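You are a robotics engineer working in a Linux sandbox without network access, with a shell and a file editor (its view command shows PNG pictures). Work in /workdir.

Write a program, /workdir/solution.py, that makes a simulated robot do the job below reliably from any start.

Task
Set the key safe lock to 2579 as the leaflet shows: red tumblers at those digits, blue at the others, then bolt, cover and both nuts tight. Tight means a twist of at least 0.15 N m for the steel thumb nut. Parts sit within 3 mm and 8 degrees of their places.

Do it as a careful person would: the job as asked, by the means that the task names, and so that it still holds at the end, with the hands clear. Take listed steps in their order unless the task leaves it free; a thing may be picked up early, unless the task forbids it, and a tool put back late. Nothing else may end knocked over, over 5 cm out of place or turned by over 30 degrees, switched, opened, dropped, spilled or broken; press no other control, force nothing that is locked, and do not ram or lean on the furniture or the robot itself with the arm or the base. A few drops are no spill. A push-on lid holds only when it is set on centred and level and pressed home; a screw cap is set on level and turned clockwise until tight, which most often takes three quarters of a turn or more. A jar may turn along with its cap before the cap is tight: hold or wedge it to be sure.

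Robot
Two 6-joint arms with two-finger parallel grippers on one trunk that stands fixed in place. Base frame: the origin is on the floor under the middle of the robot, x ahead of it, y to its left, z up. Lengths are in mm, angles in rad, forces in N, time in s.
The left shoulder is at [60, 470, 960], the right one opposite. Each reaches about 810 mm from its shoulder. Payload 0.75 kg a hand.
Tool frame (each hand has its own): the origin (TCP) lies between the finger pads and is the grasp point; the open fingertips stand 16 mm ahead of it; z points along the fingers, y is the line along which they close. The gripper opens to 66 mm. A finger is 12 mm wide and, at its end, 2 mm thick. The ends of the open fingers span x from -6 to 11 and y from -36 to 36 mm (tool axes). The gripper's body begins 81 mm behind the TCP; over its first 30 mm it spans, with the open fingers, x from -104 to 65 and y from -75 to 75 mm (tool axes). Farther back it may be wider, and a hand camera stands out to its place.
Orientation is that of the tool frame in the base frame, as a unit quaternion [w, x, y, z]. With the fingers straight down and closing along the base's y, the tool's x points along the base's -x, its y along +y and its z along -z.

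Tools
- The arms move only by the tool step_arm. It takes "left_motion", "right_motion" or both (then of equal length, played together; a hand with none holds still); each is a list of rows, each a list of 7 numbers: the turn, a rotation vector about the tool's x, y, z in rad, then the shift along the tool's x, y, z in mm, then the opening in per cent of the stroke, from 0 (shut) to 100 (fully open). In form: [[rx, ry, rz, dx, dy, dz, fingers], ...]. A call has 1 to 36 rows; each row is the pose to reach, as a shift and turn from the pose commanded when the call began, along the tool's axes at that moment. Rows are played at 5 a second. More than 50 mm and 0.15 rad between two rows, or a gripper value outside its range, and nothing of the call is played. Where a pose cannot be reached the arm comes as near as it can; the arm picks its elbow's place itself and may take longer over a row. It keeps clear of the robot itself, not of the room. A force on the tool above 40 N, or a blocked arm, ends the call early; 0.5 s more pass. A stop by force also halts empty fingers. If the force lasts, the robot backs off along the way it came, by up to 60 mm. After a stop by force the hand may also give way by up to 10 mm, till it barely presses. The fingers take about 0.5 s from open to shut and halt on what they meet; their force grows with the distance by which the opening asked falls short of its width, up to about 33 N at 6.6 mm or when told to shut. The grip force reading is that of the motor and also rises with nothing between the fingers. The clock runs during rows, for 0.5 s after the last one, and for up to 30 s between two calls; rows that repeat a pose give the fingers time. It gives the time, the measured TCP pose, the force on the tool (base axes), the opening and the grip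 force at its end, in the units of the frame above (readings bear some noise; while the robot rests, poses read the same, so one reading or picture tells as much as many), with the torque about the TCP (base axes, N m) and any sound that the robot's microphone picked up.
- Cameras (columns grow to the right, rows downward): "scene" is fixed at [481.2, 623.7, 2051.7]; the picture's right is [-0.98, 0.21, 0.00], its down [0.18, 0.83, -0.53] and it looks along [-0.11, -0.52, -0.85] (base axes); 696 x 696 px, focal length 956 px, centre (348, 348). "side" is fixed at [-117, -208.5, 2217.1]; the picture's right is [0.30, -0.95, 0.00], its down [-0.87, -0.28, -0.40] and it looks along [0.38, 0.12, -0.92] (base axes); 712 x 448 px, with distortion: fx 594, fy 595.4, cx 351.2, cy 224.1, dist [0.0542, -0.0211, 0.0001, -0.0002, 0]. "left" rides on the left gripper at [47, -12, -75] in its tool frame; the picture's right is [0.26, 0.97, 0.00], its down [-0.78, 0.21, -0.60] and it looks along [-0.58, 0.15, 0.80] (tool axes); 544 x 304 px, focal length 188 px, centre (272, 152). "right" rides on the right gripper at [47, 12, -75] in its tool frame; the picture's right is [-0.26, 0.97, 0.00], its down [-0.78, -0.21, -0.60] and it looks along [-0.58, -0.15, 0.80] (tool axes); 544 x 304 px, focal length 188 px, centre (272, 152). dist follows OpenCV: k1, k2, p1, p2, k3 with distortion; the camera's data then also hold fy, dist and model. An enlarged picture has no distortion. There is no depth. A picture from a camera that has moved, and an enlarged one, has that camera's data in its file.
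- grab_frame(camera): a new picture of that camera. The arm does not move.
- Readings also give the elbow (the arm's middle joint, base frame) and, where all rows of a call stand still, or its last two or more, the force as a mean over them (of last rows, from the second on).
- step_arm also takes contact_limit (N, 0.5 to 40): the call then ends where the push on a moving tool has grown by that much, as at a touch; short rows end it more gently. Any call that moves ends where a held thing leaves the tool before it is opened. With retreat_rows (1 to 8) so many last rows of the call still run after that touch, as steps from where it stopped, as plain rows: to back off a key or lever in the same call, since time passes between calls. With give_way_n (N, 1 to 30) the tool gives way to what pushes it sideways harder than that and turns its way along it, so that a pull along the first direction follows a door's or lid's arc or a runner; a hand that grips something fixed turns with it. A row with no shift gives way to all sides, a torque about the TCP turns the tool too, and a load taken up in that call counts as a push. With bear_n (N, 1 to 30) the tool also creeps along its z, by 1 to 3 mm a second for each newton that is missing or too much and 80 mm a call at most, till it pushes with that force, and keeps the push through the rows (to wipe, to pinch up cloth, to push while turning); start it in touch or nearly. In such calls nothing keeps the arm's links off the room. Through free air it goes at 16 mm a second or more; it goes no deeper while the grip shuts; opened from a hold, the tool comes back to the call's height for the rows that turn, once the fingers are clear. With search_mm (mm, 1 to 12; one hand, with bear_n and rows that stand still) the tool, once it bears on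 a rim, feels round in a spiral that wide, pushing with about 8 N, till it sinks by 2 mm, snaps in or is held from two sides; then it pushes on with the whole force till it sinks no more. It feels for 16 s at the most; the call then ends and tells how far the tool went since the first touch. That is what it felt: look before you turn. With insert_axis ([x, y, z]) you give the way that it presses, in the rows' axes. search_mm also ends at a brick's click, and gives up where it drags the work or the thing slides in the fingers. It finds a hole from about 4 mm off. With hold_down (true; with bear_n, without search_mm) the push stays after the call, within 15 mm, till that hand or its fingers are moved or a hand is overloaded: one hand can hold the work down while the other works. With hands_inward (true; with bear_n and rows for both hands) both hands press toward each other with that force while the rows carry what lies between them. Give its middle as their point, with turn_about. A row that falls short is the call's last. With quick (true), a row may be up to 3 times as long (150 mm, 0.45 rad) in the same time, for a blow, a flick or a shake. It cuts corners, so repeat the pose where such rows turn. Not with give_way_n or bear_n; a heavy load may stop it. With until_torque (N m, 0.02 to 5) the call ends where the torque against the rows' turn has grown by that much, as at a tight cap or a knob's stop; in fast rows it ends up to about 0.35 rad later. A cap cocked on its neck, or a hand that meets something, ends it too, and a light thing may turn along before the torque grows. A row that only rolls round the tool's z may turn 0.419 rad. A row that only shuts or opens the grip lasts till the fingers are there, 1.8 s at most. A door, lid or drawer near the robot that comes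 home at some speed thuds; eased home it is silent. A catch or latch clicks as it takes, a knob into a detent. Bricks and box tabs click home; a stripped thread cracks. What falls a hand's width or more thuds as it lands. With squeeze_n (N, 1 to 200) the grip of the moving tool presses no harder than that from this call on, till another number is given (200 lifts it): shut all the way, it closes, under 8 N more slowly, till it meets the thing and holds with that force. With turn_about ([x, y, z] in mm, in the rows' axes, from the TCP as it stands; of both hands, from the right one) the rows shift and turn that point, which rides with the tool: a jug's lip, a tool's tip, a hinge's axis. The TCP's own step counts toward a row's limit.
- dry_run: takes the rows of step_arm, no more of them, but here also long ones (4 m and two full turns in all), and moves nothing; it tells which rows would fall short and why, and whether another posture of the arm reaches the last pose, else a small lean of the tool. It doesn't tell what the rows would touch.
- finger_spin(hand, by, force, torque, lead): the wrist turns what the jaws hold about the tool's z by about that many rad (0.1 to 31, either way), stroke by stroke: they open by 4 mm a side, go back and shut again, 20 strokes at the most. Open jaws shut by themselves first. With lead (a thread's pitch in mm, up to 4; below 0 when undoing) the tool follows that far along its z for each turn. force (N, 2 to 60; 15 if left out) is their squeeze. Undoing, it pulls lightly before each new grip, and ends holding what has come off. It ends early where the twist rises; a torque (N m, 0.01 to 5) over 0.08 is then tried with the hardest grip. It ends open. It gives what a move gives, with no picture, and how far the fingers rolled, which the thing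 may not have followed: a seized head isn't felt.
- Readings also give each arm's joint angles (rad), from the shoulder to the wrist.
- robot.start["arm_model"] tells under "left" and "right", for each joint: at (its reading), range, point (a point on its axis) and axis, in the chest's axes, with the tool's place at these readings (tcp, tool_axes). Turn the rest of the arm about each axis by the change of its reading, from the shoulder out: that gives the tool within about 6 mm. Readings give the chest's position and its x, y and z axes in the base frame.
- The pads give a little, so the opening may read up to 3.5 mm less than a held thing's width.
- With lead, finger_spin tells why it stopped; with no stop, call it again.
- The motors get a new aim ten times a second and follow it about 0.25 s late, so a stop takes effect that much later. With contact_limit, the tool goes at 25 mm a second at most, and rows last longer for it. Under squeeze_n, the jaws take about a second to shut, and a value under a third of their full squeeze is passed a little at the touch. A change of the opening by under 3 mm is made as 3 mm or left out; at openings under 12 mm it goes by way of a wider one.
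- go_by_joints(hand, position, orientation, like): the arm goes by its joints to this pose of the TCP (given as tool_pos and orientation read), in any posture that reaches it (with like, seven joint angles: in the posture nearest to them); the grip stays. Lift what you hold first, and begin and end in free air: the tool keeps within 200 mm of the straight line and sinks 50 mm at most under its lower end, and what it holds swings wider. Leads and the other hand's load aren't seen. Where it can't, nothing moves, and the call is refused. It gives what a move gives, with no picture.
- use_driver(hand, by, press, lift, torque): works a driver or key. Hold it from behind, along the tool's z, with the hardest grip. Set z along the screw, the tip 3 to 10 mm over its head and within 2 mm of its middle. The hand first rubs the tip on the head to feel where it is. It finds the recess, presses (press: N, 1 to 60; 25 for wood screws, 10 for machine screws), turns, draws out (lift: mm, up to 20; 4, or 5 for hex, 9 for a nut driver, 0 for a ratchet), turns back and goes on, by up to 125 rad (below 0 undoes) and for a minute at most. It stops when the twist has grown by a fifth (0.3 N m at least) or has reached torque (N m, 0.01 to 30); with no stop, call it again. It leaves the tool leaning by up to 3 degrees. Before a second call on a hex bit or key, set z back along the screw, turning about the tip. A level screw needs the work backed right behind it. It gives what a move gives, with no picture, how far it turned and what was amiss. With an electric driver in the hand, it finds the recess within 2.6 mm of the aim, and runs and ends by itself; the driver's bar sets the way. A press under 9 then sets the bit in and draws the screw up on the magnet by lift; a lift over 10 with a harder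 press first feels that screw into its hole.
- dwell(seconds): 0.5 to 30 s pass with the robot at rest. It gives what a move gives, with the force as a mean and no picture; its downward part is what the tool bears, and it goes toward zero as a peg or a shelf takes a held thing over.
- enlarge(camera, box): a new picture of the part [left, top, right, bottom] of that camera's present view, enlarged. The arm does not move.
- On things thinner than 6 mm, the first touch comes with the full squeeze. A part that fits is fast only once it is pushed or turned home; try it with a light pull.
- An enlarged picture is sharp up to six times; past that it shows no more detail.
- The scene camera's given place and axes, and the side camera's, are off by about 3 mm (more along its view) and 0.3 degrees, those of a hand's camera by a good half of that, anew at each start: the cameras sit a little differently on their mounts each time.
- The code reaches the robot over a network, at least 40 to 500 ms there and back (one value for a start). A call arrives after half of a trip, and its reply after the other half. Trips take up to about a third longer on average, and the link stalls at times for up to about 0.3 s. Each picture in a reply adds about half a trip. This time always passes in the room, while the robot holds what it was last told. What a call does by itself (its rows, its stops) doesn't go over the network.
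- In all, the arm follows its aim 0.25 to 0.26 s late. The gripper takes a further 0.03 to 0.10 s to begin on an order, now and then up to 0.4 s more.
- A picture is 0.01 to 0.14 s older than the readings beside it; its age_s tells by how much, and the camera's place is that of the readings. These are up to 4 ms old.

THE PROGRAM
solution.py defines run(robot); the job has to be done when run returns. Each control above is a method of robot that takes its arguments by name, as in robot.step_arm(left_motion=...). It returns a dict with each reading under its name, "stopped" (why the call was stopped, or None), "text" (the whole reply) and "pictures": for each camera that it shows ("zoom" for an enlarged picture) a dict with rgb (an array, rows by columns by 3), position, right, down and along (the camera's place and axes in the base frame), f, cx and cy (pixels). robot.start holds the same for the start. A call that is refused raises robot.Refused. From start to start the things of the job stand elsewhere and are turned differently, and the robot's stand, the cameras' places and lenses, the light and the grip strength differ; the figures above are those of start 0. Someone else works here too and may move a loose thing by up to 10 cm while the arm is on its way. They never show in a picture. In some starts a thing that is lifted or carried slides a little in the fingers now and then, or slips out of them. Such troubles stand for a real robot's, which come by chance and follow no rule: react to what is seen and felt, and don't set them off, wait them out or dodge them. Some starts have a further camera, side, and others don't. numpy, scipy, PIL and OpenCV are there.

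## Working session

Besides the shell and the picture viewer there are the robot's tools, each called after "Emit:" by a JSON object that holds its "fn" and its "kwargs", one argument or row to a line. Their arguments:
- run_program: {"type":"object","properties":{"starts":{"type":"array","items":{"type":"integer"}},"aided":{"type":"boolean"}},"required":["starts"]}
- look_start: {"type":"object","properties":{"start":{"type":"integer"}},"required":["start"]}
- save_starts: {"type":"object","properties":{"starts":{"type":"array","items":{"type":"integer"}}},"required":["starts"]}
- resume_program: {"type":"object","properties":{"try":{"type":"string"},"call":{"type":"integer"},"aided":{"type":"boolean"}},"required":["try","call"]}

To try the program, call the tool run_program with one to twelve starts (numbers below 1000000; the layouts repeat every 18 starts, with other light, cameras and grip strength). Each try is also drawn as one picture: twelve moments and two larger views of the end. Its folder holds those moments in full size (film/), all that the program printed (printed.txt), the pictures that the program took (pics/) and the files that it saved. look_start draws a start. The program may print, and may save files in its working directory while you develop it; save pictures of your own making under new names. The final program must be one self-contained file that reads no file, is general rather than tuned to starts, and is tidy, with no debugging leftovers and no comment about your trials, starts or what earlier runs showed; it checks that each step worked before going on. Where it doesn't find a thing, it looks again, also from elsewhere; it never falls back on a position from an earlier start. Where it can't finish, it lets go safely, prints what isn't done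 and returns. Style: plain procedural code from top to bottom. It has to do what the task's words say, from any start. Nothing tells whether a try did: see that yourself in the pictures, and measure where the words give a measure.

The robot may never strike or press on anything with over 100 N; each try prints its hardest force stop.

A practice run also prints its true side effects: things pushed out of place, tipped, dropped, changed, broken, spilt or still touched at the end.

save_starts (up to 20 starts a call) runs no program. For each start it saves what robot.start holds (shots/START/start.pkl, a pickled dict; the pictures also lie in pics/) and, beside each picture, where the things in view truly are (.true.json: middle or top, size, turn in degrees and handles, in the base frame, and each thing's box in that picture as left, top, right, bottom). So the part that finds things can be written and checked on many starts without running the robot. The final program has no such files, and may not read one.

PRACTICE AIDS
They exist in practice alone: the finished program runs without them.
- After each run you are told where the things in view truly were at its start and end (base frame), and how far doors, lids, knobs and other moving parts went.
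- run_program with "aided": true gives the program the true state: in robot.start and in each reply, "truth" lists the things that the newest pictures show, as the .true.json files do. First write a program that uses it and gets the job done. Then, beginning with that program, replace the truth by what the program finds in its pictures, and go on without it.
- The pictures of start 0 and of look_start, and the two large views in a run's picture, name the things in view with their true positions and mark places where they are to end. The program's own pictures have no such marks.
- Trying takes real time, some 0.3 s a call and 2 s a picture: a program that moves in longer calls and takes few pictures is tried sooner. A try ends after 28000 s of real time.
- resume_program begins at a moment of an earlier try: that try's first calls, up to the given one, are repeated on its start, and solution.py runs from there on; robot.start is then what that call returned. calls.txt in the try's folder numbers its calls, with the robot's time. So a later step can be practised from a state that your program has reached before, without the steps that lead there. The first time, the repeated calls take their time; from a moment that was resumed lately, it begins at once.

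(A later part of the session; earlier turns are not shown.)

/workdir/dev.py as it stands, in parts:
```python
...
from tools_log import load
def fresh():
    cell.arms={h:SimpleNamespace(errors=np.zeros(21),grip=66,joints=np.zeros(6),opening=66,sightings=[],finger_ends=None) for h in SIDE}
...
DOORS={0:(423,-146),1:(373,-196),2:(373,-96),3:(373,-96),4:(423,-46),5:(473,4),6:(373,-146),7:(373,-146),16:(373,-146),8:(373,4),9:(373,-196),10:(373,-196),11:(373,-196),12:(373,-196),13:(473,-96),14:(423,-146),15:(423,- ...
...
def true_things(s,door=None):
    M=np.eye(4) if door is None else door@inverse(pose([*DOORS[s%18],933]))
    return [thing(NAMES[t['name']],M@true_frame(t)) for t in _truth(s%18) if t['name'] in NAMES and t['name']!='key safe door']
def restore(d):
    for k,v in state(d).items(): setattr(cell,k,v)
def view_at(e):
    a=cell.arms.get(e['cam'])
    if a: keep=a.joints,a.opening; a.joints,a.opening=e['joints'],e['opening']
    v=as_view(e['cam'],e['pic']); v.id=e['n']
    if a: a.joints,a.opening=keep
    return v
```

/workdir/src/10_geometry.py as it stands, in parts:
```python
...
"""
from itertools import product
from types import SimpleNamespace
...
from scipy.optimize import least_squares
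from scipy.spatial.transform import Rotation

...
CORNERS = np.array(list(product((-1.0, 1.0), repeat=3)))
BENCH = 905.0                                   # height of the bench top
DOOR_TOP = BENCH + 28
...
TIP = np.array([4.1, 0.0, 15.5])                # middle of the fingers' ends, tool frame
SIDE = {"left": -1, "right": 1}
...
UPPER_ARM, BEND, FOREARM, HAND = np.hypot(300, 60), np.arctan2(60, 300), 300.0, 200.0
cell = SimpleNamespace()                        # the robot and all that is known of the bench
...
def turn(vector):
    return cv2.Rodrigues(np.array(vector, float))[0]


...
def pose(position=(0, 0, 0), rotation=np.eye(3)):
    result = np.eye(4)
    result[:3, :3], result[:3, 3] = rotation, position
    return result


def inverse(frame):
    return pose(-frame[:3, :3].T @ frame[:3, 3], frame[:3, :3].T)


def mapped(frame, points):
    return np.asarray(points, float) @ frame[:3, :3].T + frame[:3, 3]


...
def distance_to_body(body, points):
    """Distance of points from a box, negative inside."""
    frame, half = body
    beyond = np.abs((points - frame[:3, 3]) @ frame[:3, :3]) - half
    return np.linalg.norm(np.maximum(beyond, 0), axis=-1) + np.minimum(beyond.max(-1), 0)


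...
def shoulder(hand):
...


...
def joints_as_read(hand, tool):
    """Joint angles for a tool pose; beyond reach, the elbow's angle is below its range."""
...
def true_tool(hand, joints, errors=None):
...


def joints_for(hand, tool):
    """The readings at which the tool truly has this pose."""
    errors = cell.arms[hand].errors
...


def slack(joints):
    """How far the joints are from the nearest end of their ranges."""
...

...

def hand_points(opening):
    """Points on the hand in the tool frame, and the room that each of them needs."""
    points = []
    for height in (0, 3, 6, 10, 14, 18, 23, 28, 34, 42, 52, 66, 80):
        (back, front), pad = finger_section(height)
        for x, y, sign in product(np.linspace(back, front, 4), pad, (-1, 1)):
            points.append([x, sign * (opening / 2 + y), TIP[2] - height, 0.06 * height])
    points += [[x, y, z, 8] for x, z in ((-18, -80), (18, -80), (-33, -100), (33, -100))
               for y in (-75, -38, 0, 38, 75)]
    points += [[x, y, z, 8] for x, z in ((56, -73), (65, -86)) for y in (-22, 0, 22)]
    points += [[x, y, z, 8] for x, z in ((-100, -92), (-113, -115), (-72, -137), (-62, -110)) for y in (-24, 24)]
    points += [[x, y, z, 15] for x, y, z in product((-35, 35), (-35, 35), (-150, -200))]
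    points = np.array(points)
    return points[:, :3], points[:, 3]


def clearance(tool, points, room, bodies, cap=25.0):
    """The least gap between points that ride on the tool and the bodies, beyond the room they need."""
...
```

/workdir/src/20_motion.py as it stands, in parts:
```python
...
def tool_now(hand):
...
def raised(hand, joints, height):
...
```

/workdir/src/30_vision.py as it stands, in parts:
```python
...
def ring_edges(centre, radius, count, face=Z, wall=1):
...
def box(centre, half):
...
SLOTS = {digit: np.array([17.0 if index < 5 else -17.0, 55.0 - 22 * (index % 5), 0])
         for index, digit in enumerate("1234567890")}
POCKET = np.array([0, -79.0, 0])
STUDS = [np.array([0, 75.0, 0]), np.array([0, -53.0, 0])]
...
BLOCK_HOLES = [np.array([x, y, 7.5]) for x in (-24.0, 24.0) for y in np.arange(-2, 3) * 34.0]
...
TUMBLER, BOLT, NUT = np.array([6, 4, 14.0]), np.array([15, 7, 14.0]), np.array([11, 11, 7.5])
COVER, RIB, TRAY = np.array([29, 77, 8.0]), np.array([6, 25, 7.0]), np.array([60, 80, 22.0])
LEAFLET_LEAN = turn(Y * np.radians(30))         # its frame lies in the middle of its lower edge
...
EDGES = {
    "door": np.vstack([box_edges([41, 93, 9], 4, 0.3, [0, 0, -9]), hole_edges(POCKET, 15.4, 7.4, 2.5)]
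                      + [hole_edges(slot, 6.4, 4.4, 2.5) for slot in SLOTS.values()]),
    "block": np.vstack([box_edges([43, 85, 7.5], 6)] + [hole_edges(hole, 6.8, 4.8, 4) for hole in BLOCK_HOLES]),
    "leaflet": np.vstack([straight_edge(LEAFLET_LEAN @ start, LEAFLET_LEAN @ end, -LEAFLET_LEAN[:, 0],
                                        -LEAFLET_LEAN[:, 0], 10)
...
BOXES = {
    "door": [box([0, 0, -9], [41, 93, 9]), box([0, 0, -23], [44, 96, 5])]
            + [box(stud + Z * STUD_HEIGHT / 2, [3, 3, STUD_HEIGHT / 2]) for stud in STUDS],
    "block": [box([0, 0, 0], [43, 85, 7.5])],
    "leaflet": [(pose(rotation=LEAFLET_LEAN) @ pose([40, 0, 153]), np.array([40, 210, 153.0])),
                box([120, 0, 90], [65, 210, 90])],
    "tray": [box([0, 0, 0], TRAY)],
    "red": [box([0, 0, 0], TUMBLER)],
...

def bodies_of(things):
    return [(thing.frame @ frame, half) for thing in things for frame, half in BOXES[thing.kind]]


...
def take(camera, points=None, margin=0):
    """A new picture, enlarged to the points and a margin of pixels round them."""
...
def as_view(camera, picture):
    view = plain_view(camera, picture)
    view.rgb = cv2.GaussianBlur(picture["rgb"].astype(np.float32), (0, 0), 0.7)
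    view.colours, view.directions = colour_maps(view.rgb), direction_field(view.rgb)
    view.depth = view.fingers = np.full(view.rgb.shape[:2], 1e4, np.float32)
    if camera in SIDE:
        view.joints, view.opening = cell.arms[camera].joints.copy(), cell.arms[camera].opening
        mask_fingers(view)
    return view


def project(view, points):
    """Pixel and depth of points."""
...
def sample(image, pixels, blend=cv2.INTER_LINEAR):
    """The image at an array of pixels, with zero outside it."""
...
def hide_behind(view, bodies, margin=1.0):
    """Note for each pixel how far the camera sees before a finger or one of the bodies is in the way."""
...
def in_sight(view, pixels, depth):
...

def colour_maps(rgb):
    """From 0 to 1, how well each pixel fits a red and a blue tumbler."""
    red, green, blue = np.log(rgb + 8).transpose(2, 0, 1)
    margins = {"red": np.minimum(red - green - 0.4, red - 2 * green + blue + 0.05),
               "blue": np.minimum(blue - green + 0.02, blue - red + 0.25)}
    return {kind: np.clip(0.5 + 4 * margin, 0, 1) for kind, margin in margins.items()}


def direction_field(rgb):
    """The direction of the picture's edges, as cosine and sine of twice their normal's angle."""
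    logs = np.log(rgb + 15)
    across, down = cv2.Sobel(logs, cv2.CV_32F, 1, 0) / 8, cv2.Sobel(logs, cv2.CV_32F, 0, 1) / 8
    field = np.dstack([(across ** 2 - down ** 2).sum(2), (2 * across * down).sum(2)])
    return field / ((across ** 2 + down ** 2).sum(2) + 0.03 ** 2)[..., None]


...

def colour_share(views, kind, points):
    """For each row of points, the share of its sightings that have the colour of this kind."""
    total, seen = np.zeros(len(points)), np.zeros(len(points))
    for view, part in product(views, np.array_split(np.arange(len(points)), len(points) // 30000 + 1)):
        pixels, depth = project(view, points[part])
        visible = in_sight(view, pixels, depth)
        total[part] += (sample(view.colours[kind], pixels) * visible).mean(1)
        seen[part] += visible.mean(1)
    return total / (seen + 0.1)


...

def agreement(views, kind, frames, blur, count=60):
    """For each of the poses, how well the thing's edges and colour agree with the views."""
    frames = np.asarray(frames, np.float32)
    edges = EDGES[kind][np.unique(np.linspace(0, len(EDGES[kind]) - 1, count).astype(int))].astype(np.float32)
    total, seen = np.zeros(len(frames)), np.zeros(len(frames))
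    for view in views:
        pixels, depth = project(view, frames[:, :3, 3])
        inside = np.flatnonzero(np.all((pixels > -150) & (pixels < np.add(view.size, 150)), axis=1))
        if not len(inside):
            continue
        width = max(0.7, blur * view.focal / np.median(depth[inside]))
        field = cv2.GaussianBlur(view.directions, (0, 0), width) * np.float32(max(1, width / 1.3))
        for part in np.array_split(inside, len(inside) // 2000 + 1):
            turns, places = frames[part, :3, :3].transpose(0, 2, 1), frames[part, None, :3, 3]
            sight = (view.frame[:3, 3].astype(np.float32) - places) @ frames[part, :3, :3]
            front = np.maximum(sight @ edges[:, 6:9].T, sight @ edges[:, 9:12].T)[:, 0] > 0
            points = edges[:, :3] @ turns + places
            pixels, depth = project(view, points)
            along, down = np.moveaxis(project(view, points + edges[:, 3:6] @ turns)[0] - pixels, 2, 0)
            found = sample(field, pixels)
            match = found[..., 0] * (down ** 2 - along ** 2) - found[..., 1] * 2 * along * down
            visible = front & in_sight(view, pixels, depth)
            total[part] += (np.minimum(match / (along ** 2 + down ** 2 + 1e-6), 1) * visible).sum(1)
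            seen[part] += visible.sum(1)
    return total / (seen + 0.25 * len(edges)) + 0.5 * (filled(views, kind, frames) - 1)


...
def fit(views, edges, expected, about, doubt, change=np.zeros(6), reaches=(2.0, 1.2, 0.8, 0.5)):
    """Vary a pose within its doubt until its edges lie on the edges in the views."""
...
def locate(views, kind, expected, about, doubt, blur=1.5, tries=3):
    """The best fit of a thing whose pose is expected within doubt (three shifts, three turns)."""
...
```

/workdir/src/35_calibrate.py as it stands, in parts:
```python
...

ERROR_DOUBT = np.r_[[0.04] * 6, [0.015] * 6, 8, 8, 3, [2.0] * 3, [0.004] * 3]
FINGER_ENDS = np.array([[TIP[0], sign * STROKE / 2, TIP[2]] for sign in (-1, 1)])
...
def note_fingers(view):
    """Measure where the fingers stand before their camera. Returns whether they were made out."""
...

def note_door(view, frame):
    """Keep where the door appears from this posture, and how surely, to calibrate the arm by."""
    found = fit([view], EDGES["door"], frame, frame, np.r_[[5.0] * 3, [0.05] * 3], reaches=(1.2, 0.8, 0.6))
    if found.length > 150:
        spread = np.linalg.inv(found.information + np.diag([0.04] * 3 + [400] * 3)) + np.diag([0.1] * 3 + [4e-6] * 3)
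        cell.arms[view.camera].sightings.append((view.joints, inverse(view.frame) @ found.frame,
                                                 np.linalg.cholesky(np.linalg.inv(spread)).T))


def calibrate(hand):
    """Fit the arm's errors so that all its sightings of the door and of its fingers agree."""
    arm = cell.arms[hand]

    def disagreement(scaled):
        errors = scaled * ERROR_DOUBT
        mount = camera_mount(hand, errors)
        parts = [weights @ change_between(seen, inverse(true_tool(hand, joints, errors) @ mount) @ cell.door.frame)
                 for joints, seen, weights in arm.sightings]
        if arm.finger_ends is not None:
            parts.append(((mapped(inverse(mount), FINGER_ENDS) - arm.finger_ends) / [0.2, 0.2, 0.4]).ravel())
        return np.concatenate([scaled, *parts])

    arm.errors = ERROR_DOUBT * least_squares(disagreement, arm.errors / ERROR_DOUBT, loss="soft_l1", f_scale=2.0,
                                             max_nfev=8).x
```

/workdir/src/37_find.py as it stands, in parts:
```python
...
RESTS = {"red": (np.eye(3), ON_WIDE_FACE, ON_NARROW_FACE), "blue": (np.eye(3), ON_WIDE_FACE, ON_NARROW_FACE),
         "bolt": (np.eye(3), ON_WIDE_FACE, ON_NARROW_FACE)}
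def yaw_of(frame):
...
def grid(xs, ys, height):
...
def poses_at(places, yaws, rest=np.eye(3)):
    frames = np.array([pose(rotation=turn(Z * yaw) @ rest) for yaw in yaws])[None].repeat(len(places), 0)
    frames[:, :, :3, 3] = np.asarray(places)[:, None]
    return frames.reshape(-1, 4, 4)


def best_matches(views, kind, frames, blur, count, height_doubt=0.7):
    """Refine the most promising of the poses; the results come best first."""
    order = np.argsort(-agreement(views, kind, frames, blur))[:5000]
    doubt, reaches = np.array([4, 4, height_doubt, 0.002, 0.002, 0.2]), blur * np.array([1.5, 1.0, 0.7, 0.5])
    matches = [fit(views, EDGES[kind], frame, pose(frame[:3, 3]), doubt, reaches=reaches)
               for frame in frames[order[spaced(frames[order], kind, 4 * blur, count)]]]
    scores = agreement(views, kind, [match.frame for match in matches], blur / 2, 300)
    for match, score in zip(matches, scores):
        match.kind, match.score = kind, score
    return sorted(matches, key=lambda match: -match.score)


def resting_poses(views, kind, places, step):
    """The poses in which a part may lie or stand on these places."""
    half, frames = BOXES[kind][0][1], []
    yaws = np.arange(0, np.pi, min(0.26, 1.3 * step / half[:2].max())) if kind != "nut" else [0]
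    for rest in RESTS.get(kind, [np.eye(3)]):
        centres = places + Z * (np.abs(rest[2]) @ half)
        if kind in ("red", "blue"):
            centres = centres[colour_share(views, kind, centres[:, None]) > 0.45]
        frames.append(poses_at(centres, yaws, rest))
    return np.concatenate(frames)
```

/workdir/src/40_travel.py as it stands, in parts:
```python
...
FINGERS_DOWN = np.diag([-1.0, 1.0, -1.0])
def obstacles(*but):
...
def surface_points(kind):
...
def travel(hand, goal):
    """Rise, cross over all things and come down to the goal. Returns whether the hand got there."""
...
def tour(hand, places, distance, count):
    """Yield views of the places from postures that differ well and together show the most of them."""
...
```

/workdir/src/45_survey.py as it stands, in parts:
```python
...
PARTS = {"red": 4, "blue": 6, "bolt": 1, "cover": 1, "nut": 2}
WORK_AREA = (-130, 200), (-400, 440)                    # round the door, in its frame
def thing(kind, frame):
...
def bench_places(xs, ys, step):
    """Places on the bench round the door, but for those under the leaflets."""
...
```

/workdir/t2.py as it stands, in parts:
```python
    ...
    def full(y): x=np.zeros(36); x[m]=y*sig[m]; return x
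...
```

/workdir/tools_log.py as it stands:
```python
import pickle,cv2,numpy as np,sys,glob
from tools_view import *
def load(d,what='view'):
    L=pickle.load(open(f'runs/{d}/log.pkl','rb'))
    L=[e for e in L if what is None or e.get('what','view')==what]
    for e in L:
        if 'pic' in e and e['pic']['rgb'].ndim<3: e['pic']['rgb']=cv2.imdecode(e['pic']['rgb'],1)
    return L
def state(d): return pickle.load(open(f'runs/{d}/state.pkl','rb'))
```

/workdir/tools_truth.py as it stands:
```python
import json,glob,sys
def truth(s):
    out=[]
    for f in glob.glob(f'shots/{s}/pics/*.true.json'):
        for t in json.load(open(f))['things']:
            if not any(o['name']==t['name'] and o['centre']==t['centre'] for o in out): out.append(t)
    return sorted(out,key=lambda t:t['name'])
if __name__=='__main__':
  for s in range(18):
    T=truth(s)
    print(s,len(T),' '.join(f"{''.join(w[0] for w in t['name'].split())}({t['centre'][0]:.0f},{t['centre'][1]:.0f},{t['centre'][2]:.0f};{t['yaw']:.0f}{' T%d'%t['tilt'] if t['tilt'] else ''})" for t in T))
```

View /workdir/v/a.png

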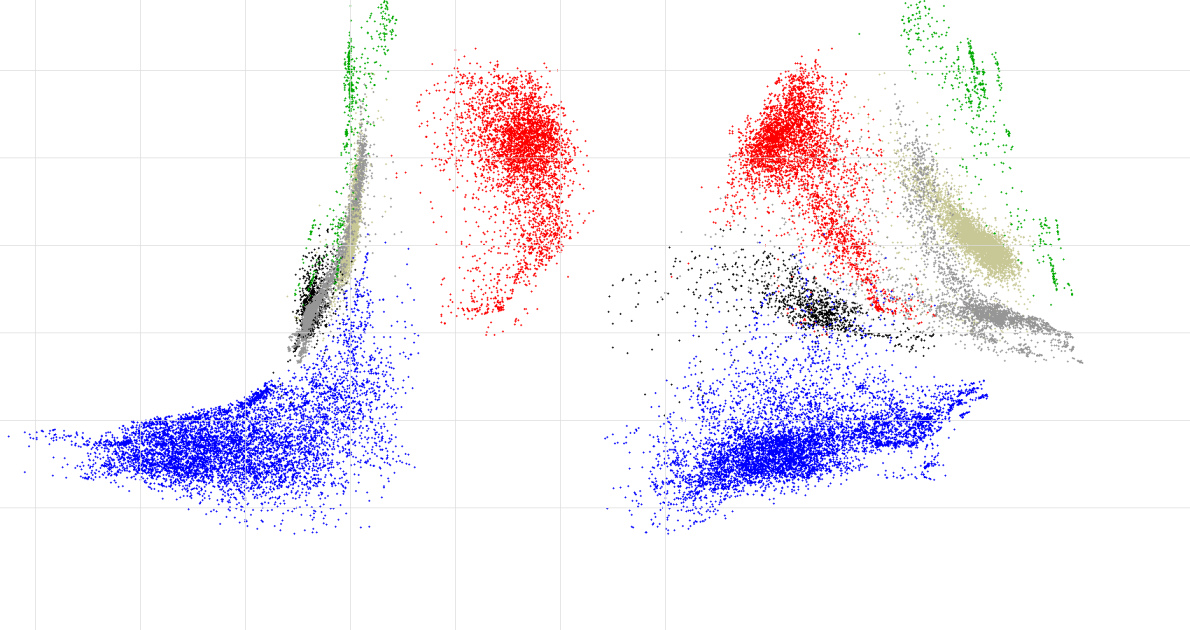

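```bash
cd /workdir && python - <<'E'
s=open('src/30_vision.py').read()
a=s.index('def colour_maps(rgb):'); b=s.index('def direction_field')
s=s[:a]+'''def colour_maps(rgb, wood):
    """From 0 to 1, how well each pixel fits each colour, judged against that of the bench."""
    red, green, blue = (np.log(rgb + 8) - np.log(np.float32(wood) + 8)).transpose(2, 0, 1)
    redder, yellower = red - green, green - blue
    margins = {"red": redder - 0.35, "blue": 0.9 * redder.clip(-0.3, 0) - yellower - 0.5,
               "brass": np.minimum(yellower + 0.9 * green - 0.3, 0.4 - redder), "dark": -0.55 - green,
               "grey": np.minimum(np.minimum(-0.2 - 2 * redder, 0.8 + yellower), green + 0.7)}
    return {colour: np.clip(0.5 + 4 * margin, 0, 1) for colour, margin in margins.items()}


'''+s[b:]
s=s.replace("colour_maps(view.rgb), direction","colour_maps(view.rgb, cell.wood[camera]), direction")
a=s.index('def colour_share('); b=s.index('def agreement')
s=s[:a]+'''def colour_share(views, colour, points):
    """For each row of points, the share of its sightings that have this colour."""
    total, seen = np.zeros(len(points)), np.zeros(len(points))
    for view, part in product(views, np.array_split(np.arange(len(points)), len(points) // 30000 + 1)):
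        pixels, depth = project(view, points[part])
        visible = in_sight(view, pixels, depth)
        total[part] += (sample(view.colours[colour], pixels) * visible).mean(1)
        seen[part] += visible.mean(1)
    return total / (seen + 0.1)


def filled(views, kind, frames):
    """How far things in these poses would show their colour where they should."""
    if kind not in SPOTS:
        return np.ones(len(frames))
    colour, spots = SPOTS[kind]
    return colour_share(views, colour, spots @ frames[:, :3, :3].transpose(0, 2, 1) + frames[:, None, :3, 3])


'''+s[b:]
s=s.replace('''def bodies_of(things):''','''INSIDE = np.array(list(product((-0.6, 0.6), (-0.5, 0.5), (-0.85, -0.3, 0.3, 0.85))))
SPOTS = {                                       # a thing's colour and where it shows
    "red": ("red", INSIDE * TUMBLER), "blue": ("blue", INSIDE * TUMBLER), "bolt": ("brass", INSIDE * BOLT),
    "cover": ("dark", np.roll(INSIDE, -1, axis=1) * COVER), "tray": ("grey", np.roll(INSIDE, -1, axis=1) * TRAY),
    "nut": ("grey", ring_edges(7.5 * Z, 7, 8)[:, :3]), "block": ("dark", np.array(BLOCK_HOLES)),
}


def bodies_of(things):''').replace('}\n\n\nINSIDE','}\nINSIDE')
open('src/30_vision.py','w').write(s)

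s=open('src/37_find.py').read()
a=s.index('def resting_poses(')
s=s[:a]+'''def resting_poses(views, kind, places, step):
    """The poses in which a thing may lie or stand on these places, as far as its colour shows there."""
    half, (colour, spots), frames = BOXES[kind][0][1], SPOTS[kind], []
    yaws = np.arange(0, np.pi, min(0.26, 1.3 * step / half[:2].max())) if kind != "nut" else [0]
    for rest in RESTS.get(kind, [np.eye(3)]):
        centres = places + Z * (np.abs(rest[2]) @ half)
        if kind != "block":
            centres = centres[colour_share(views, colour, centres[:, None] + spots * (kind == "nut")) > 0.35]
        frames.append(poses_at(centres, yaws, rest))
    frames = np.concatenate(frames)
    return frames[filled(views, kind, frames) > 0.35] if len(frames) else frames
'''
s=s.replace('''    frames = np.array([pose(rotation=turn(Z * yaw) @ rest) for yaw in yaws])[None].repeat(len(places), 0)
    frames[:, :, :3, 3] = np.asarray(places)[:, None]''','''    frames = np.float32([pose(rotation=turn(Z * yaw) @ rest) for yaw in yaws])[None].repeat(len(places), 0)
    frames[:, :, :3, 3] = np.asarray(places)[:, None]''')
open('src/37_find.py','w').write(s)
E
sed -i 's/^def fresh():/def fresh():\n    cell.wood={c:(175,130,68) for c in ("left","right","scene")}/' dev.py
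cat > t22.py <<'E'
from dev import *
import time,sys
def overlaps(kind,frame,things,margin=2.0):
    pts=mapped(frame,surface_points(kind))
    return any(distance_to_body(b,pts).min()<-margin for b in bodies_of(things))
for d in sys.argv[1:] or ['010_start3']+['011_start%d'%s for s in (4,5,6,8,12,13,15,17)]:
    s=int(d.split('start')[1]); restore(d); L=load(d); T=true_things(s,cell.door.frame)
    V=[view_at(e) for e in L if e['tag']=='tour/learn_arm']
    bp=bench_places((-110,-60),(-100,100),5)
    for c in SIDE:
        w=[sample(v.rgb,px)[in_sight(v,px,dp)] for v in V if v.camera==c for px,dp in [project(v,bp[None])]]
        if w: cell.wood[c]=np.median(np.vstack(w),0)
    V=[view_at(e) for e in L if e['tag']=='tour/run' and (s!=15 or e['cam']=='right')]
    print(d)
    for kind,step,cnt in (('block',5,4),('tray',8,3),('cover',5,3),('red',2,16),('blue',2,24),('bolt',3,6),('nut',2,6)):
        t0=time.time()
        for v in V: hide_behind(v,bodies_of(cell.things))
        places=bench_places(*WORK_AREA,step) if kind!='tray' else bench_places((-100,200),(300,560),step)
        F=resting_poses(V,kind,places,step)
        if kind in('red','blue'):
            for b in cell.things:
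                if b.kind=='block': F=np.concatenate([F,[b.frame@pose(h+5*Z) for h in BLOCK_HOLES]])
        M=best_matches(V,kind,F,max(2,step*.7),cnt) if len(F) else []
        out=[];kept=[]
        for m in M:
            if overlaps(kind,m.frame,[t for t in cell.things if t.kind!='block']+kept): continue
            tt=min((t for t in T if t.kind==kind),key=lambda t:np.linalg.norm(t.frame[:3,3]-m.frame[:3,3]),default=None)
            e=np.linalg.norm(tt.frame[:3,3]-m.frame[:3,3]) if tt else 99
            ang=np.degrees(np.arccos(min(1,np.abs(np.diag(tt.frame[:3,:3].T@m.frame[:3,:3])).min()))) if tt and kind!='nut' else 0
            out.append('%.2f(%s)'%(m.score,'%.0f,%.0f'%(e,ang) if e<15 else 'X')); kept.append(thing(kind,m.frame))
        cell.things+=[k for k,m in zip(kept[:PARTS.get(kind,1)],out) if float(m.split('(')[0])>.2]
        print('  %-6s %6d %.1fs'%(kind,len(F),time.time()-t0),' '.join(out[:PARTS.get(kind,1)+2]))
E
python t22.py
```

```text
010_start3
  block   54518 6.1s 0.53(1,0)
  tray    10048 0.8s 0.55(X)
  cover   24660 2.4s 0.60(1,1) 0.60(1,1)
  red      4390 2.7s 0.46(1,7) 0.46(1,8) 0.39(1,9) 0.37(1,3) 0.21(1,1) 0.19(1,73)
  blue     2297 2.9s 0.49(1,3) 0.49(1,3) 0.47(1,3) 0.43(1,1) 0.43(1,0) 0.40(2,16) 0.33(3,7) 0.33(1,2)
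  bolt     5332 1.7s 0.56(1,0) 0.54(2,4) 0.54(2,3)
  nut      2797 0.9s 0.63(2,0) 0.58(1,0)
011_start4
  block   47832 5.7s 0.54(1,0) 0.54(1,0)
  tray     9764 0.8s 0.48(X)
  cover   21827 2.2s 0.62(2,0) 0.62(2,0)
  red     10326 3.0s 0.50(1,5) 0.50(1,5) 0.47(1,0) 0.45(2,2) 0.38(1,0) 0.25(1,65)
  blue     7606 3.1s 0.51(2,6) 0.50(2,1) 0.50(2,2) 0.39(0,10) 0.39(1,6) 0.38(1,7) 0.38(1,5) 0.37(1,5)
  bolt     6110 1.6s 0.58(1,1) 0.54(1,4) 0.53(1,90)
  nut      3220 0.9s 0.63(0,0) 0.52(0,0) 0.26(X) 0.17(X)
011_start5
  block   46231 5.5s 0.67(2,0) 0.67(2,0)
  tray     8691 0.7s 0.60(X) 0.55(X)
  cover   20180 2.2s 0.68(2,0)
  red      6931 2.8s 0.51(2,4) 0.51(2,5) 0.46(2,6) 0.46(2,6) 0.43(1,1) 0.41(1,1)
  blue     8139 3.2s 0.51(2,1) 0.49(1,3) 0.49(2,4) 0.42(1,3) 0.42(1,4) 0.39(1,4) 0.38(0,1) 0.31(1,33)
  bolt     5778 1.6s 0.38(0,90) 0.38(1,1)
  nut      2907 0.9s 0.48(1,0) 0.42(1,0) 0.12(X)
011_start6
  block   68882 7.7s 0.54(1,0) 0.54(2,0)
  tray     7051 0.7s 0.58(X)
  cover   30277 2.8s 0.64(0,0) 0.64(0,0)
  red      8271 2.8s 0.44(2,3) 0.43(2,6) 0.36(1,3) 0.28(2,79) 0.28(2,82) 0.27(1,8)
  blue     4106 2.8s 0.40(1,0) 0.34(1,4) 0.34(1,5) 0.34(1,3) 0.31(2,0) 0.29(1,1) 0.29(2,12) 0.24(1,7)
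  bolt     4517 1.5s 0.47(2,1) 0.47(2,1) 0.43(1,90)
  nut      1661 0.8s 0.60(1,0) 0.52(2,0) 0.17(X)
011_start8
  block   70585 6.6s 0.61(1,0) 0.61(1,0)
  tray     9981 1.0s 0.51(X)
  cover   30666 3.1s 0.64(1,1)
  red      8130 3.0s 0.53(3,0) 0.51(2,1) 0.51(2,1) 0.47(3,3) 0.43(1,2) 0.42(4,13)
  blue     5027 3.1s 0.57(1,6) 0.57(1,1) 0.56(1,0) 0.51(2,2) 0.49(2,3) 0.44(1,3) 0.44(1,4) 0.35(2,25)
  bolt     3392 2.0s 0.49(1,0) 0.49(1,0) 0.47(1,90)
  nut      2234 0.9s 0.58(1,0) 0.57(1,0)
011_start12
  block   52137 6.0s 0.65(1,0) 0.65(1,0)
  tray     8432 0.9s 0.58(X)
  cover   26773 3.2s 0.67(2,0) 0.67(2,0)
  red      2567 2.9s 0.45(1,5) 0.44(2,3) 0.44(1,1) 0.41(2,2) 0.41(2,1) 0.21(2,70)
  blue     7063 3.8s 0.50(1,36) 0.50(2,2) 0.49(2,5) 0.46(1,4) 0.46(1,1) 0.44(1,0) 0.44(1,0) 0.43(0,5)
  bolt     3649 2.1s 0.46(0,0) 0.46(1,0)
  nut      2958 1.3s 0.58(0,0) 0.56(1,0) 0.21(X)
011_start13
  block   39273 5.1s 0.51(2,0) 0.51(2,0)
  tray     9756 0.8s 0.54(X)
  cover   19515 2.1s 0.62(1,0)
  red      8746 3.0s 0.51(1,2) 0.50(2,3) 0.40(2,1) 0.30(3,5) 0.28(2,55) 0.23(2,66)
  blue     7934 3.3s 0.53(2,3) 0.49(2,1) 0.48(2,2) 0.44(1,1) 0.44(1,1) 0.43(1,3) 0.42(3,1) 0.39(4,1)
  bolt     3991 1.4s 0.42(1,1) 0.41(1,90)
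  nut      4669 1.0s 0.55(1,0) 0.44(2,0)
011_start15
  block   49565 4.2s 0.51(X) 0.51(X)
  tray     9483 0.4s 0.39(X)
  cover   23951 2.0s 0.64(2,0)
  red     17972 2.8s 0.54(1,0) 0.53(1,1) 0.53(1,2) 0.51(1,8) 0.50(1,0) 0.48(1,5)
  blue    10735 2.3s 0.56(1,6) 0.54(1,11) 0.52(1,6) 0.47(1,1) 0.42(1,1) 0.42(4,3) 0.42(4,18) 0.40(4,10)
  bolt     5549 1.3s 0.43(1,2) 0.41(0,90)
  nut      2385 0.7s 0.66(1,0) 0.62(1,0) 0.25(X)
011_start17
  block   39298 4.9s 0.49(1,0) 0.49(1,0)
  tray     9769 0.8s 0.63(X) 0.62(X)
  cover   19441 1.9s 0.65(3,0) 0.64(3,0)
  red      4927 3.0s 0.53(1,2) 0.50(1,6) 0.44(1,0) 0.38(2,4) 0.31(1,6) 0.29(1,74)
  blue     3416 2.6s 0.48(1,2) 0.48(0,0) 0.39(2,6) 0.38(1,2) 0.38(2,0) 0.37(1,4) 0.37(1,0) 0.30(1,35)
  bolt     3767 1.4s 0.55(2,1) 0.52(1,90) 0.50(1,4)
  nut      2902 0.8s 0.55(1,0) 0.55(1,0)
```

```bash
cd /workdir && cat > src/45_survey.py <<'E'


# ---------------------------------------------------------------- the survey

COUNTS = {"block": 1, "tray": 1, "cover": 1, "red": 4, "blue": 6, "bolt": 1, "nut": 2}
SEARCH_STEP = {"block": 6, "tray": 8, "cover": 5, "red": 2, "blue": 2, "bolt": 3, "nut": 2}
LEAST_SCORE = {"block": 0.33, "tray": 0.25, "cover": 0.35, "red": 0.15, "blue": 0.15, "bolt": 0.2, "nut": 0.3}
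WORK_AREA = (-130, 200), (-390, 490)                    # round the door, in its frame


def thing(kind, frame):
    return SimpleNamespace(kind=kind, frame=frame, seated=False)


def things_of(*kinds):
    return [thing for thing in cell.things if thing.kind in kinds]


def door_in_scene():
    """The door and the leaflet behind it, if the scene camera shows them."""
    view = take("scene")
    places = grid(np.arange(250, 650, 3), np.arange(-450, 300, 3), DOOR_TOP)
    rough = best_matches([view], "door", poses_at(places, (-0.06, 0, 0.06)), 2.0, 8, height_doubt=0.01)[0]
    close = take("scene", mapped(rough.frame, CORNERS * [70, 130, 0]))
    shifts = mapped(rough.frame, grid(np.arange(-10, 11), np.arange(-50, 51), 0))
    door = best_matches([close], "door", poses_at(shifts, [yaw_of(rough.frame)]), 1.0, 5, height_doubt=0.01)[0]
    if door.score < 0.4 or door.share < 0.65:
        return []
    frame = pose([*door.frame[:2, 3], DOOR_TOP], turn(Z * yaw_of(door.frame)))
    places = mapped(frame, grid(np.arange(50, 200, 5), np.arange(-150, 250, 5), BENCH - DOOR_TOP))
    leaflet = best_matches([view], "leaflet", poses_at(places, np.arange(-0.12, 0.13, 0.04)), 4, 6, 0.01)[0]
    return [thing("door", frame), thing("leaflet", leaflet.frame)] if leaflet.score > 0.4 else []


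def find_door():
    """Find the door, whose place anchors everything else; move the arms aside if they hide it."""
    for x, y in ((250, 470), (170, 150), (340, 750)):
        for hand in SIDE:
            travel(hand, joints_as_read(hand, pose([x, -y * SIDE[hand], 1100], FINGERS_DOWN)))
        cell.things = door_in_scene()
        if cell.things:
            cell.door = cell.things[0]
            cell.things.append(thing("neighbour", cell.door.frame))
            return True
    return False


def learn_arm(hand, target):
    """Calibrate an arm on its own fingers and on a thing of known pose, seen from several sides."""
    arm = cell.arms[hand]
    note_fingers(take(hand, mapped(tool_now(hand), FINGER_ENDS), 40))
    calibrate(hand)
    places = mapped(target.frame, grid(np.linspace(-55, 55, 7), np.linspace(-105, 105, 13), 0))
    bench, wood = bench_places((-110, 70), (-300, 400), 10), []
    for view in tour(hand, places, 200, 6):
        hide_behind(view, [])
        doubt = np.array([8, 8, 8, 0.07, 0.07, 0.07]) / (1 + min(2, len(arm.sightings)))
        found = locate([view], target.kind, target.frame, view.frame, doubt, 2.5, 6)
        if found.share > 0.7:
            note_sighting(view, target, found.frame)
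            calibrate(hand)
        hide_behind(view, bodies_of(cell.things), 10)
        pixels, depth = project(view, bench[None])
        wood += list(sample(view.rgb, pixels)[in_sight(view, pixels, depth)])
    if wood:
        cell.wood[hand] = np.median(wood, axis=0)
    arm.ready = len(arm.sightings) >= 3


def bench_places(xs, ys, step):
    """Places on the bench round the door, but for those under the leaflet."""
    places = mapped(cell.door.frame, grid(np.arange(*xs, step), np.arange(*ys, step), BENCH - DOOR_TOP))
    for leaflet in things_of("leaflet"):
        local = mapped(inverse(leaflet.frame), places)
        places = places[(local[:, 0] < 0) | (np.abs(local[:, 1]) > 210)]
    return places


def overlapping(kind, frame, things):
    core = mapped(frame, np.vstack([CORNERS, INSIDE]) * BOXES[kind][0][1] * 0.7)
    return any(distance_to_body(body, core).min() < 0 for body in bodies_of(things))


def add_things(views, xs, ys):
    """Add to the known things those missing ones that the views show in this part of the bench."""
    for kind, count in COUNTS.items():
        missing, step = count - len(things_of(kind)), SEARCH_STEP[kind]
        if not missing:
            continue
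        for view in views:
            hide_behind(view, bodies_of(cell.things))
        frames = resting_poses(views, kind, bench_places(xs, ys, step), step)
        holders = things_of("block") if kind in ("red", "blue") else []
        frames = np.array([*frames, *(block.frame @ pose(hole + 5 * Z) for block in holders for hole in BLOCK_HOLES)])
        for match in best_matches(views, kind, frames, max(2, 0.7 * step), 2 + 4 * missing):
            others = [thing for thing in cell.things if not any(thing is block for block in holders)]
            if (match.score > LEAST_SCORE[kind] and len(things_of(kind)) < count
                    and not overlapping(kind, match.frame, others)):
                cell.things.append(thing(kind, match.frame))


def survey(xs, ys, count=3):
    """Look over a part of the bench, strip by strip, for the things that are missing."""
    views, borders = [], np.linspace(*ys, int(np.ceil((ys[1] - ys[0]) / 225)) + 1)
    for strip in zip(borders, borders[1:]):
        places = bench_places(xs, strip, 15) + 15 * Z
        hands = [hand for hand, arm in cell.arms.items() if arm.ready]
        views += tour(min(hands, key=lambda hand: np.linalg.norm(places.mean(0) - shoulder(hand))), places, 260, count)
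    add_things(views, xs, ys)
E
python - <<'E'
s=open('src/35_calibrate.py').read()
a=s.index('def note_door'); b=s.index('def calibrate')
s=s[:a]+'''def note_sighting(view, target, frame):
    """Keep where a thing of known pose appears from this posture, and how surely, to calibrate the arm by."""
    found = fit([view], EDGES[target.kind], frame, frame, np.r_[[5.0] * 3, [0.05] * 3], reaches=(1.2, 0.8, 0.6))
    if found.length > 150:
        spread = np.linalg.inv(found.information + np.diag([0.04] * 3 + [400] * 3)) + np.diag([0.1] * 3 + [4e-6] * 3)
        cell.arms[view.camera].sightings.append((view.joints, target.frame, inverse(view.frame) @ found.frame,
                                                 np.linalg.cholesky(np.linalg.inv(spread)).T))


'''+s[b:]
s=s.replace("all its sightings of the door and of its fingers agree","all its sightings, and that of its fingers, agree")
s=s.replace("@ mount) @ cell.door.frame)\n                 for joints, seen, weights in","@ mount) @ frame)\n                 for joints, frame, seen, weights in")
s=s.replace("[0.015] * 6, 8, 8, 3,","[0.015] * 6, 10, 10, 3,")
open('src/35_calibrate.py','w').write(s)

s=open('src/37_find.py').read()
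s=s.replace('''    order = np.argsort(-agreement(views, kind, frames, blur))[:5000]''','''    if not len(frames):
        return []
    order = np.argsort(-agreement(views, kind, frames, blur))[:20000]''')
s=s.replace('''        match.kind, match.score = kind, score
''','''        match.score = score - 0.04 * (abs(match.frame[2, 2]) < 0.5)
''')
open('src/37_find.py','w').write(s)

s=open('src/30_vision.py').read()
s=s.replace('''    "tray": [box([0, 0, 0], TRAY)],''','''    "neighbour": [(pose([90, -600, -28], LEAFLET_LEAN) @ pose([60, 0, 153]), np.array([60, 240, 153.0]))],
    "tray": [box([0, 0, 0], TRAY)],''')
open('src/30_vision.py','w').write(s)
E
cat > src/50_plan.py <<'E'


# ---------------------------------------------------------------- choosing grasps

HALF_TURN = pose(rotation=turn(Z * np.pi))
FLIP = pose(rotation=turn(X * np.pi))
GRIPS = {                       # closing direction, width across it, and the height at which the fingers end
    "red": ((Y, 8, 6), (X, 12, 6)), "blue": ((Y, 8, 6), (X, 12, 6)), "bolt": ((Y, 14, 6), (X, 30, 6)),
    "cover": ((X, 12, 12),), "nut": ((Y, 22, -4),),
}
FINGER_PLAY = 9.0               # by so much the fingers open wider than the part


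def grasps_for(kind):
    """All ways to hold a part: by either hand, pitched about the closing direction, deep or shallow."""
    pitches = np.radians(np.arange(-180, 180, 7.5) if kind in RESTS else np.arange(-35, 36, 5))
    grasps = []
    for hand, (closing, width, height), pitch, short in product(SIDE, GRIPS[kind], pitches, (0, 2.5)):
        if cell.arms[hand].ready and (not short or kind in RESTS and abs(pitch) > 0.45):
            rotation = turn(closing * pitch) @ np.column_stack([np.cross(Z, closing), closing, -Z])
            ends = TIP * [kind != "nut", 1, 1] + short * Z
            hold = inverse(pose(height * Z - rotation @ ends, rotation))
            grasps.append(SimpleNamespace(hand=hand, hold=hold, width=width, short=short))
    return grasps


def alike_poses(kind, frame):
    """The poses in which the part looks the same."""
    count = 16 if kind == "nut" else 2
    return [frame @ pose(rotation=turn(Z * 2 * np.pi * index / count)) for index in range(count)]


def best_posture(kind, frame, grasp, bodies, care=1.0):
    """The cost of holding the part in this pose, and the best of its alike poses to do it in."""
    best = np.inf, frame
    for variant in alike_poses(kind, frame):
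        tool = variant @ inverse(grasp.hold)
        if tool[2, 2] > -0.4 or abs(tool[2, 1]) > 0.5 or np.linalg.norm(
                tool[:3, 3] - HAND * tool[:3, 2] - shoulder(grasp.hand)) > UPPER_ARM + FOREARM + 20:
            continue
        joints = joints_for(grasp.hand, tool)
        spare = min(slack(joints), slack(raised(grasp.hand, joints, 40)))
        if spare < 0.02:
            continue
        cost = 1 + 2 * care * np.arccos(min(1, -tool[2, 2])) ** 2 + 0.03 / spare + 0.2 * grasp.short
        if bodies and cost < best[0]:
            points, room = hand_points(grasp.width + FINGER_PLAY)
            gap = min(clearance(true_tool(grasp.hand, raised(grasp.hand, joints, lift)), points, room, bodies, 12)
                      for lift in (0, 6, 13, 22, 35))
            cost += 4 / gap - 4 / 12 if gap > 0.8 else np.inf
        if cost < best[0]:
            best = cost, variant
    return best


def staging_poses(part):
    """Poses on free spots of the bench in which a part can be put down to be taken anew."""
    local = mapped(inverse(cell.door.frame), [thing.frame[:3, 3] for thing in things_of(*COUNTS)])
    spots = bench_places((min(-60, max(-95, local[:, 0].min())), 130), (-230, 300), 12)
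    reach = np.linalg.norm(BOXES[part.kind][0][1][:2])
    gaps = np.min([distance_to_body(body, spots + 10 * Z) for body in obstacles(part)[1:]], axis=0) - reach
    chosen = []
    for index in np.argsort(-np.minimum(gaps, 40) + 0.05 * spots[:, 0]):
        if gaps[index] > 12 and all(np.linalg.norm(spots[index] - other) > 45 for other in chosen):
            chosen.append(spots[index])
    rests = RESTS.get(part.kind, [np.eye(3)])[:1 if part.frame[2, 2] > 0.9 else 3]
    yaws = [0] if part.kind == "nut" else np.arange(0, 2 * np.pi, np.pi / 6)
    return [frame.astype(float) for rest in rests for frame in poses_at(
        np.array(chosen[:16]).reshape(-1, 3) + Z * (np.abs(rest[2]) @ BOXES[part.kind][0][1]),
        yaws[:6 if rest[2, 2] > 0.9 else 12], rest)]


def cheapest_route(part, frames):
    """The first move on the cheapest way from frames[0] to frames[1], by way of the other frames."""
    grasps, bodies, count = grasps_for(part.kind), obstacles(part), len(frames)

    def rate(index, grasp, bodies):
        return best_posture(part.kind, frames[index], grasp, bodies, 4.0 if index == 1 else 1.0)

    graph, checked = np.full((count + len(grasps),) * 2, np.inf), {}
    graph[:count, count:] = [[rate(index, grasp, bodies if index < 2 else [])[0] for grasp in grasps]
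                             for index in range(count)]
    while True:
        costs, before = dijkstra(graph, directed=False, indices=1, return_predecessors=True)
        if np.isinf(costs[0]):
            return None
        route = [0]
        while route[-1] != 1:
            route.append(before[route[-1]])
        links = [tuple(sorted(link)) for link in zip(route, route[1:])]
        if all(link in checked for link in links):
            return SimpleNamespace(cost=costs[0], grasp=grasps[route[1] - count], start=checked[links[0]],
                                   end=frames[route[2]], final=route[2] == 1)
        for index, node in links:
            graph[index, node], checked[index, node] = rate(index, grasps[node - count], bodies)


def plan_move(part, goal):
    """How to take the part, and where to: straight to its goal, or first to a better place on the bench."""
    direct = cheapest_route(part, [part.frame, goal])
    if direct and direct.cost < 5:
        return direct
    return cheapest_route(part, [part.frame, goal] + staging_poses(part))
E
sed -i 's/^from scipy.spatial.transform/from scipy.sparse.csgraph import dijkstra\nfrom scipy.spatial.transform/; s/^from itertools import product/from functools import lru_cache\nfrom itertools import product/; s/^def hand_points(opening):/@lru_cache(maxsize=64)\ndef hand_points(opening):/' src/10_geometry.py
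cat > t23.py <<'E'
from dev import *
import time,sys
def goal_of(kind,d):
    return cell.door.frame@pose({'bolt':POCKET,'cover':np.array([0,11,8.]),'nutA':STUDS[0]+23.5*Z,'nutB':STUDS[1]+23.5*Z}[d] if d not in SLOTS else SLOTS[d])
LEAF={10:(75,12),12:(80,12),17:(78,4),13:(100,120),6:(97,53)}
for s in map(int,sys.argv[1:]) if sys.argv[1:] else range(18):
    fresh(); cell.door=thing('door',pose([*DOORS[s],933]))
    for a in cell.arms.values(): a.ready=True
    lx,ly=LEAF.get(s,(95,30))
    cell.things=[cell.door,thing('leaflet',cell.door.frame@pose([lx,ly,-28])),thing('neighbour',cell.door.frame)]+true_things(s)
    if not things_of('tray'): cell.things.append(thing('tray',cell.door.frame@pose([45,446,-6],turn(Z*.087))))
    out=[];t0=time.time()
    for kind,ds in (('red','2579'),('blue','134680'),('bolt',['bolt']),('cover',['cover']),('nut',['nutA','nutB'])):
        for d in ds:
            P=[p for p in things_of(kind) if not p.seated]
            if not P: out.append(d+':none'); continue
            g=goal_of(kind,d); D=[(m.cost if m else 99,i) for i,p in enumerate(P) for m in [cheapest_route(p,[p.frame,g])]]
            p=P[min(D)[1]]; txt=''
            for k in range(5):
                m=plan_move(p,g)
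                if not m: txt+='FAIL'; break
                end=best_posture(kind,m.end,m.grasp,obstacles(p))[1]
                lean=lambda f:np.degrees(np.arccos(min(1,-(f@inverse(m.grasp.hold))[2,2])))
                txt+='%s%d/%.0f>%.0f%s'%(m.grasp.hand[0].upper(),m.grasp.width,lean(m.start),lean(end),'' if m.final else '(%.0f,%.0f%s)'%(*(end-cell.door.frame)[:2,3],'' if end[2,2]>.9 else 'L'))
                if m.cost>7: txt+='!%.0f'%m.cost
                p.frame=end
                if m.final: p.seated=True; break
            out.append(d+':'+txt)
    print(s,'%.0fs'%(time.time()-t0),' '.join(out),flush=True)
E
(python t23.py 0 1 2 3 4 5 6 7 8 > v/p1.txt &  python t23.py 9 10 11 12 13 14 15 16 17 > v/p2.txt; wait); cat v/p1.txt v/p2.txt
```

```text
Still running in the background as job /tmp/bash_jobs.1000/a222e244b62b (pid 2793).
```

```bash
cd /workdir && cat v/p1.txt v/p2.txt; top -bn1 | head -12
```

```text
0 60s 2:R8/0>0 5:R12/15>15 7:L8/8>8(-46,118)R8/0>0 9:L8/15>15(-29,118)R8/0>0 1:R12/0>0 3:R12/0>0 4:R12/15>15 6:L12/23>23(-71,118)R12/0>0 8:L12/8>8(-71,118)R12/0>0 0:L8/8>8(-71,118)R12/0>0 bolt:R30/0>0 cover:R12/15>15 nutA:R22/0>0 nutB:R22/0>0
1 60s 2:R12/0>0 5:R12/8>8 7:R8/23>23 9:L8/8>8(-95,166)R8/0>0 1:R12/0>0 3:R12/0>0 4:R8/0>0 6:R12/15>15 8:L12/0>0(-95,214)R12/0>0 0:L8/30>30(-95,118)R12/0>0 bolt:R30/0>0 cover:R12/0>0 nutA:R22/0>0 nutB:R22/0>0
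2 51s 2:R12/0>0 5:R12/15>15 7:L12/15>15 9:L8/30>30(-95,10)R8/0>0 1:R12/0>0 3:R12/8>8 4:R8/8>8 6:L8/15>15 8:L12/23>23 0:L12/0>0(-86,106)R12/0>0 bolt:R30/0>0 cover:R12/0>0 nutA:R22/0>0 nutB:R22/0>0
3 50s 2:L12/23>23 5:L12/0>0(-90,142)R12/0>0 7:L12/15>15 9:L12/23>23 1:R12/0>0 3:R12/0>0 4:R12/8>8 6:L8/15>15 8:L12/23>23 0:L12/0>0(-90,118)R12/0>0 bolt:R30/0>0 cover:R12/0>0 nutA:R22/0>0 nutB:R22/0>0
4 64s 2:L12/15>15 5:L12/8>8(-94,34)R12/0>0 7:L12/8>8 9:FAIL 1:R12/15>15 3:L12/23>23 4:R12/23>23 6:L8/8>8 8:L12/15>15 0:L8/0>0(-92,70)R12/0>0 bolt:R30/0>0 cover:R12/5>5 nutA:R22/15>15 nutB:R22/0>0
5 57s 2:L12/15>15 5:L12/38>38!7 7:L12/8>8 9:L12/23>23 1:L8/23>23(-95,10)!12R12/38>38!9 3:L12/23>23 4:L12/30>30 6:L8/8>8 8:L8/15>15 0:L12/30>30 bolt:R30/8>8 cover:R12/25>25 nutA:R22/35>35!7 nutB:R22/10>10
6 90s 2:R12/0>0 5:R8/15>15 7:R12/15>15 9:L12/0>0(-95,142)R12/0>0 1:R12/8>8 3:R12/0>0 4:R12/23>23 6:R12/23>23 8:L8/8>8(-84,106)R12/0>0 0:FAIL bolt:R30/0>0 cover:R12/0>0 nutA:R22/0>0 nutB:R22/0>0
7 77s 2:R12/8>8 5:L8/0>0(-90,178)R12/0>0 7:L8/0>0(-90,178)R8/0>0 9:L8/0>0(-90,178)R8/0>0 1:R12/0>0 3:R8/15>15 4:R12/23>23 6:L8/8>8(-84,106)R12/0>0 8:L12/0>0(-84,166)R12/0>0 0:L8/0>0(-84,154)R12/0>0 bolt:R30/0>0 cover:R12/0>0 nutA:R22/0>0 nutB:R22/0>0
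8 67s 2:L12/0>0 5:L12/15>15 7:L12/0>0 9:L8/45>45(-94,-98)!7R12/0>0 1:L12/0>0 3:L12/0>0 4:L12/8>8 6:L12/0>0 8:L12/0>0 0:L12/8>8 bolt:R30/0>0 cover:R12/5>5 nutA:R22/20>20 nutB:R22/0>0
9 60s 2:R12/0>0 5:R12/8>8 7:L8/8>8(-95,118)R12/0>0 9:L12/45>45(-95,118)!9R12/0>0 1:R12/0>0 3:R12/0>0 4:R12/0>0 6:R12/8>8 8:R12/23>23 0:L12/0>0(-95,190)R12/0>0 bolt:R30/0>0 cover:R12/0>0 nutA:R22/0>0 nutB:R22/0>0
10 74s 2:R12/0>0 5:R12/0>0 7:R8/0>0 9:L8/30>30(-10,142)R12/0>0 1:R12/0>0 3:R12/0>0 4:R12/0>0 6:L12/0>0(-86,226)R12/0>0 8:L12/8>8(-14,190)R12/0>0 0:R12/30>60(-86,34)!8R12/0>0 bolt:R30/0>0 cover:R12/0>0 nutA:R22/0>0 nutB:R22/0>0
11 46s 2:R12/0>0 5:R12/0>0 7:R8/0>0 9:L8/0>0(-94,190)R8/0>0 1:R12/0>0 3:R12/0>0 4:R12/0>0 6:R12/8>8 8:R12/8>8 0:R12/23>23 bolt:R30/0>0 cover:R12/0>0 nutA:R22/0>0 nutB:R22/0>0
12 100s 2:R12/0>0 5:R12/8>8 7:L8/8>8(-95,166)R8/0>0 9:L8/0>0(-95,166)R8/0>0 1:R12/0>0 3:R12/0>0 4:R12/0>0 6:R12/15>15 8:L12/15>15(-60,118L)!12R12/38>52(-60,118)!8R12/0>0 0:L12/15>15(-60,118)R12/0>0 bolt:R30/0>0 cover:R12/0>0 nutA:R22/0>0 nutB:R22/0>0
13 84s 2:R8/15>15 5:L12/8>8(-95,94)R12/0>0 7:L12/8>8(-95,94)R12/8>8 9:L8/15>15(-95,94)R8/0>0 1:R12/15>15 3:L12/15>15(-95,58)R12/8>8 4:L8/8>8(-95,106)R12/8>8 6:L12/0>0(-95,106)R12/8>8 8:L12/23>23(-87,46)R12/0>0 0:L8/0>0(-87,106)R12/8>8 bolt:R30/0>0 cover:R12/5>5 nutA:R22/15>15 nutB:R22/0>0
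14 60s 2:R8/0>0 5:R8/15>15 7:L12/0>0(-95,130)R8/0>0 9:L8/0>0(-95,130)R12/0>0 1:R12/0>0 3:R12/8>8 4:R12/15>15 6:R12/23>23 8:R12/23>23 0:L8/8>8(-82,106)R12/0>0 bolt:R30/0>0 cover:R12/0>0 nutA:R22/0>0 nutB:R22/0>0
15 46s 2:R12/0>0 5:R12/0>0 7:R8/0>0 9:L8/23>23(-28,262)R8/0>0 1:R12/0>0 3:R12/0>0 4:R12/0>0 6:R8/8>8 8:R12/23>23 0:R12/23>23 bolt:R30/0>0 cover:R12/0>0 nutA:R22/0>0 nutB:R22/0>0
16 63s 2:R12/8>8 5:R12/23>23 7:R12/23>23 9:L8/0>0(-83,106)R8/0>0 1:R12/0>0 3:R12/15>15 4:R12/23>23 6:L12/0>0(-76,130)R12/0>0 8:L12/0>0(-76,130)R12/0>0 0:L12/0>0(-76,130)R12/0>0 bolt:R30/0>0 cover:R12/20>20 nutA:R22/0>0 nutB:R22/0>0
17 62s 2:R12/15>15 5:L8/8>8(-95,154)R12/8>8 7:L12/23>23(-59,118)R8/0>0 9:L12/15>15(-59,118)R8/0>0 1:R12/8>8 3:R12/15>15 4:L12/15>15(-95,130)R12/0>0 6:L12/0>0(-95,154)R12/8>8 8:L12/15>15(-95,106)R12/0>0 0:L8/23>23(-95,94)R12/0>0 bolt:R30/0>0 cover:R12/0>0 nutA:R22/5>5 nutB:R22/0>0
top - 05:30:12 up  2:08,  0 users,  load average: 1.85, 1.78, 1.10
Tasks: 80 total, 1 running, 79 sleep, 0 d-sleep, 0 stopped, 0 zombie
%Cpu(s):  0.0 us,  2.4 sy,  0.0 ni, 97.6 id,  0.0 wa,  0.0 hi,  0.0 si,  0.0 st 
MiB Mem :   3984.7 total,   3548.0 free,    334.1 used,    322.9 buff/cache     
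MiB Swap:      0.0 total,      0.0 free,      0.0 used.   3650.7 avail Mem 

  PID USER      PR  NI    VIRT    RES    SHR S  %CPU  %MEM     TIME+ COMMAND
    1 root      10 -10   65912  13412   9900 S   0.0   0.3   0:24.18 process_a+
    2 root      20   0       0      0      0 S   0.0   0.0   0:00.00 kthreadd
    3 root      20   0       0      0      0 S   0.0   0.0   0:00.00 pool_work+
    4 root       0 -20       0      0      0 I   0.0   0.0   0:00.00 kworker/R+
    5 root       0 -20       0      0      0 I   0.0   0.0   0:00.00 kworker/R+
```

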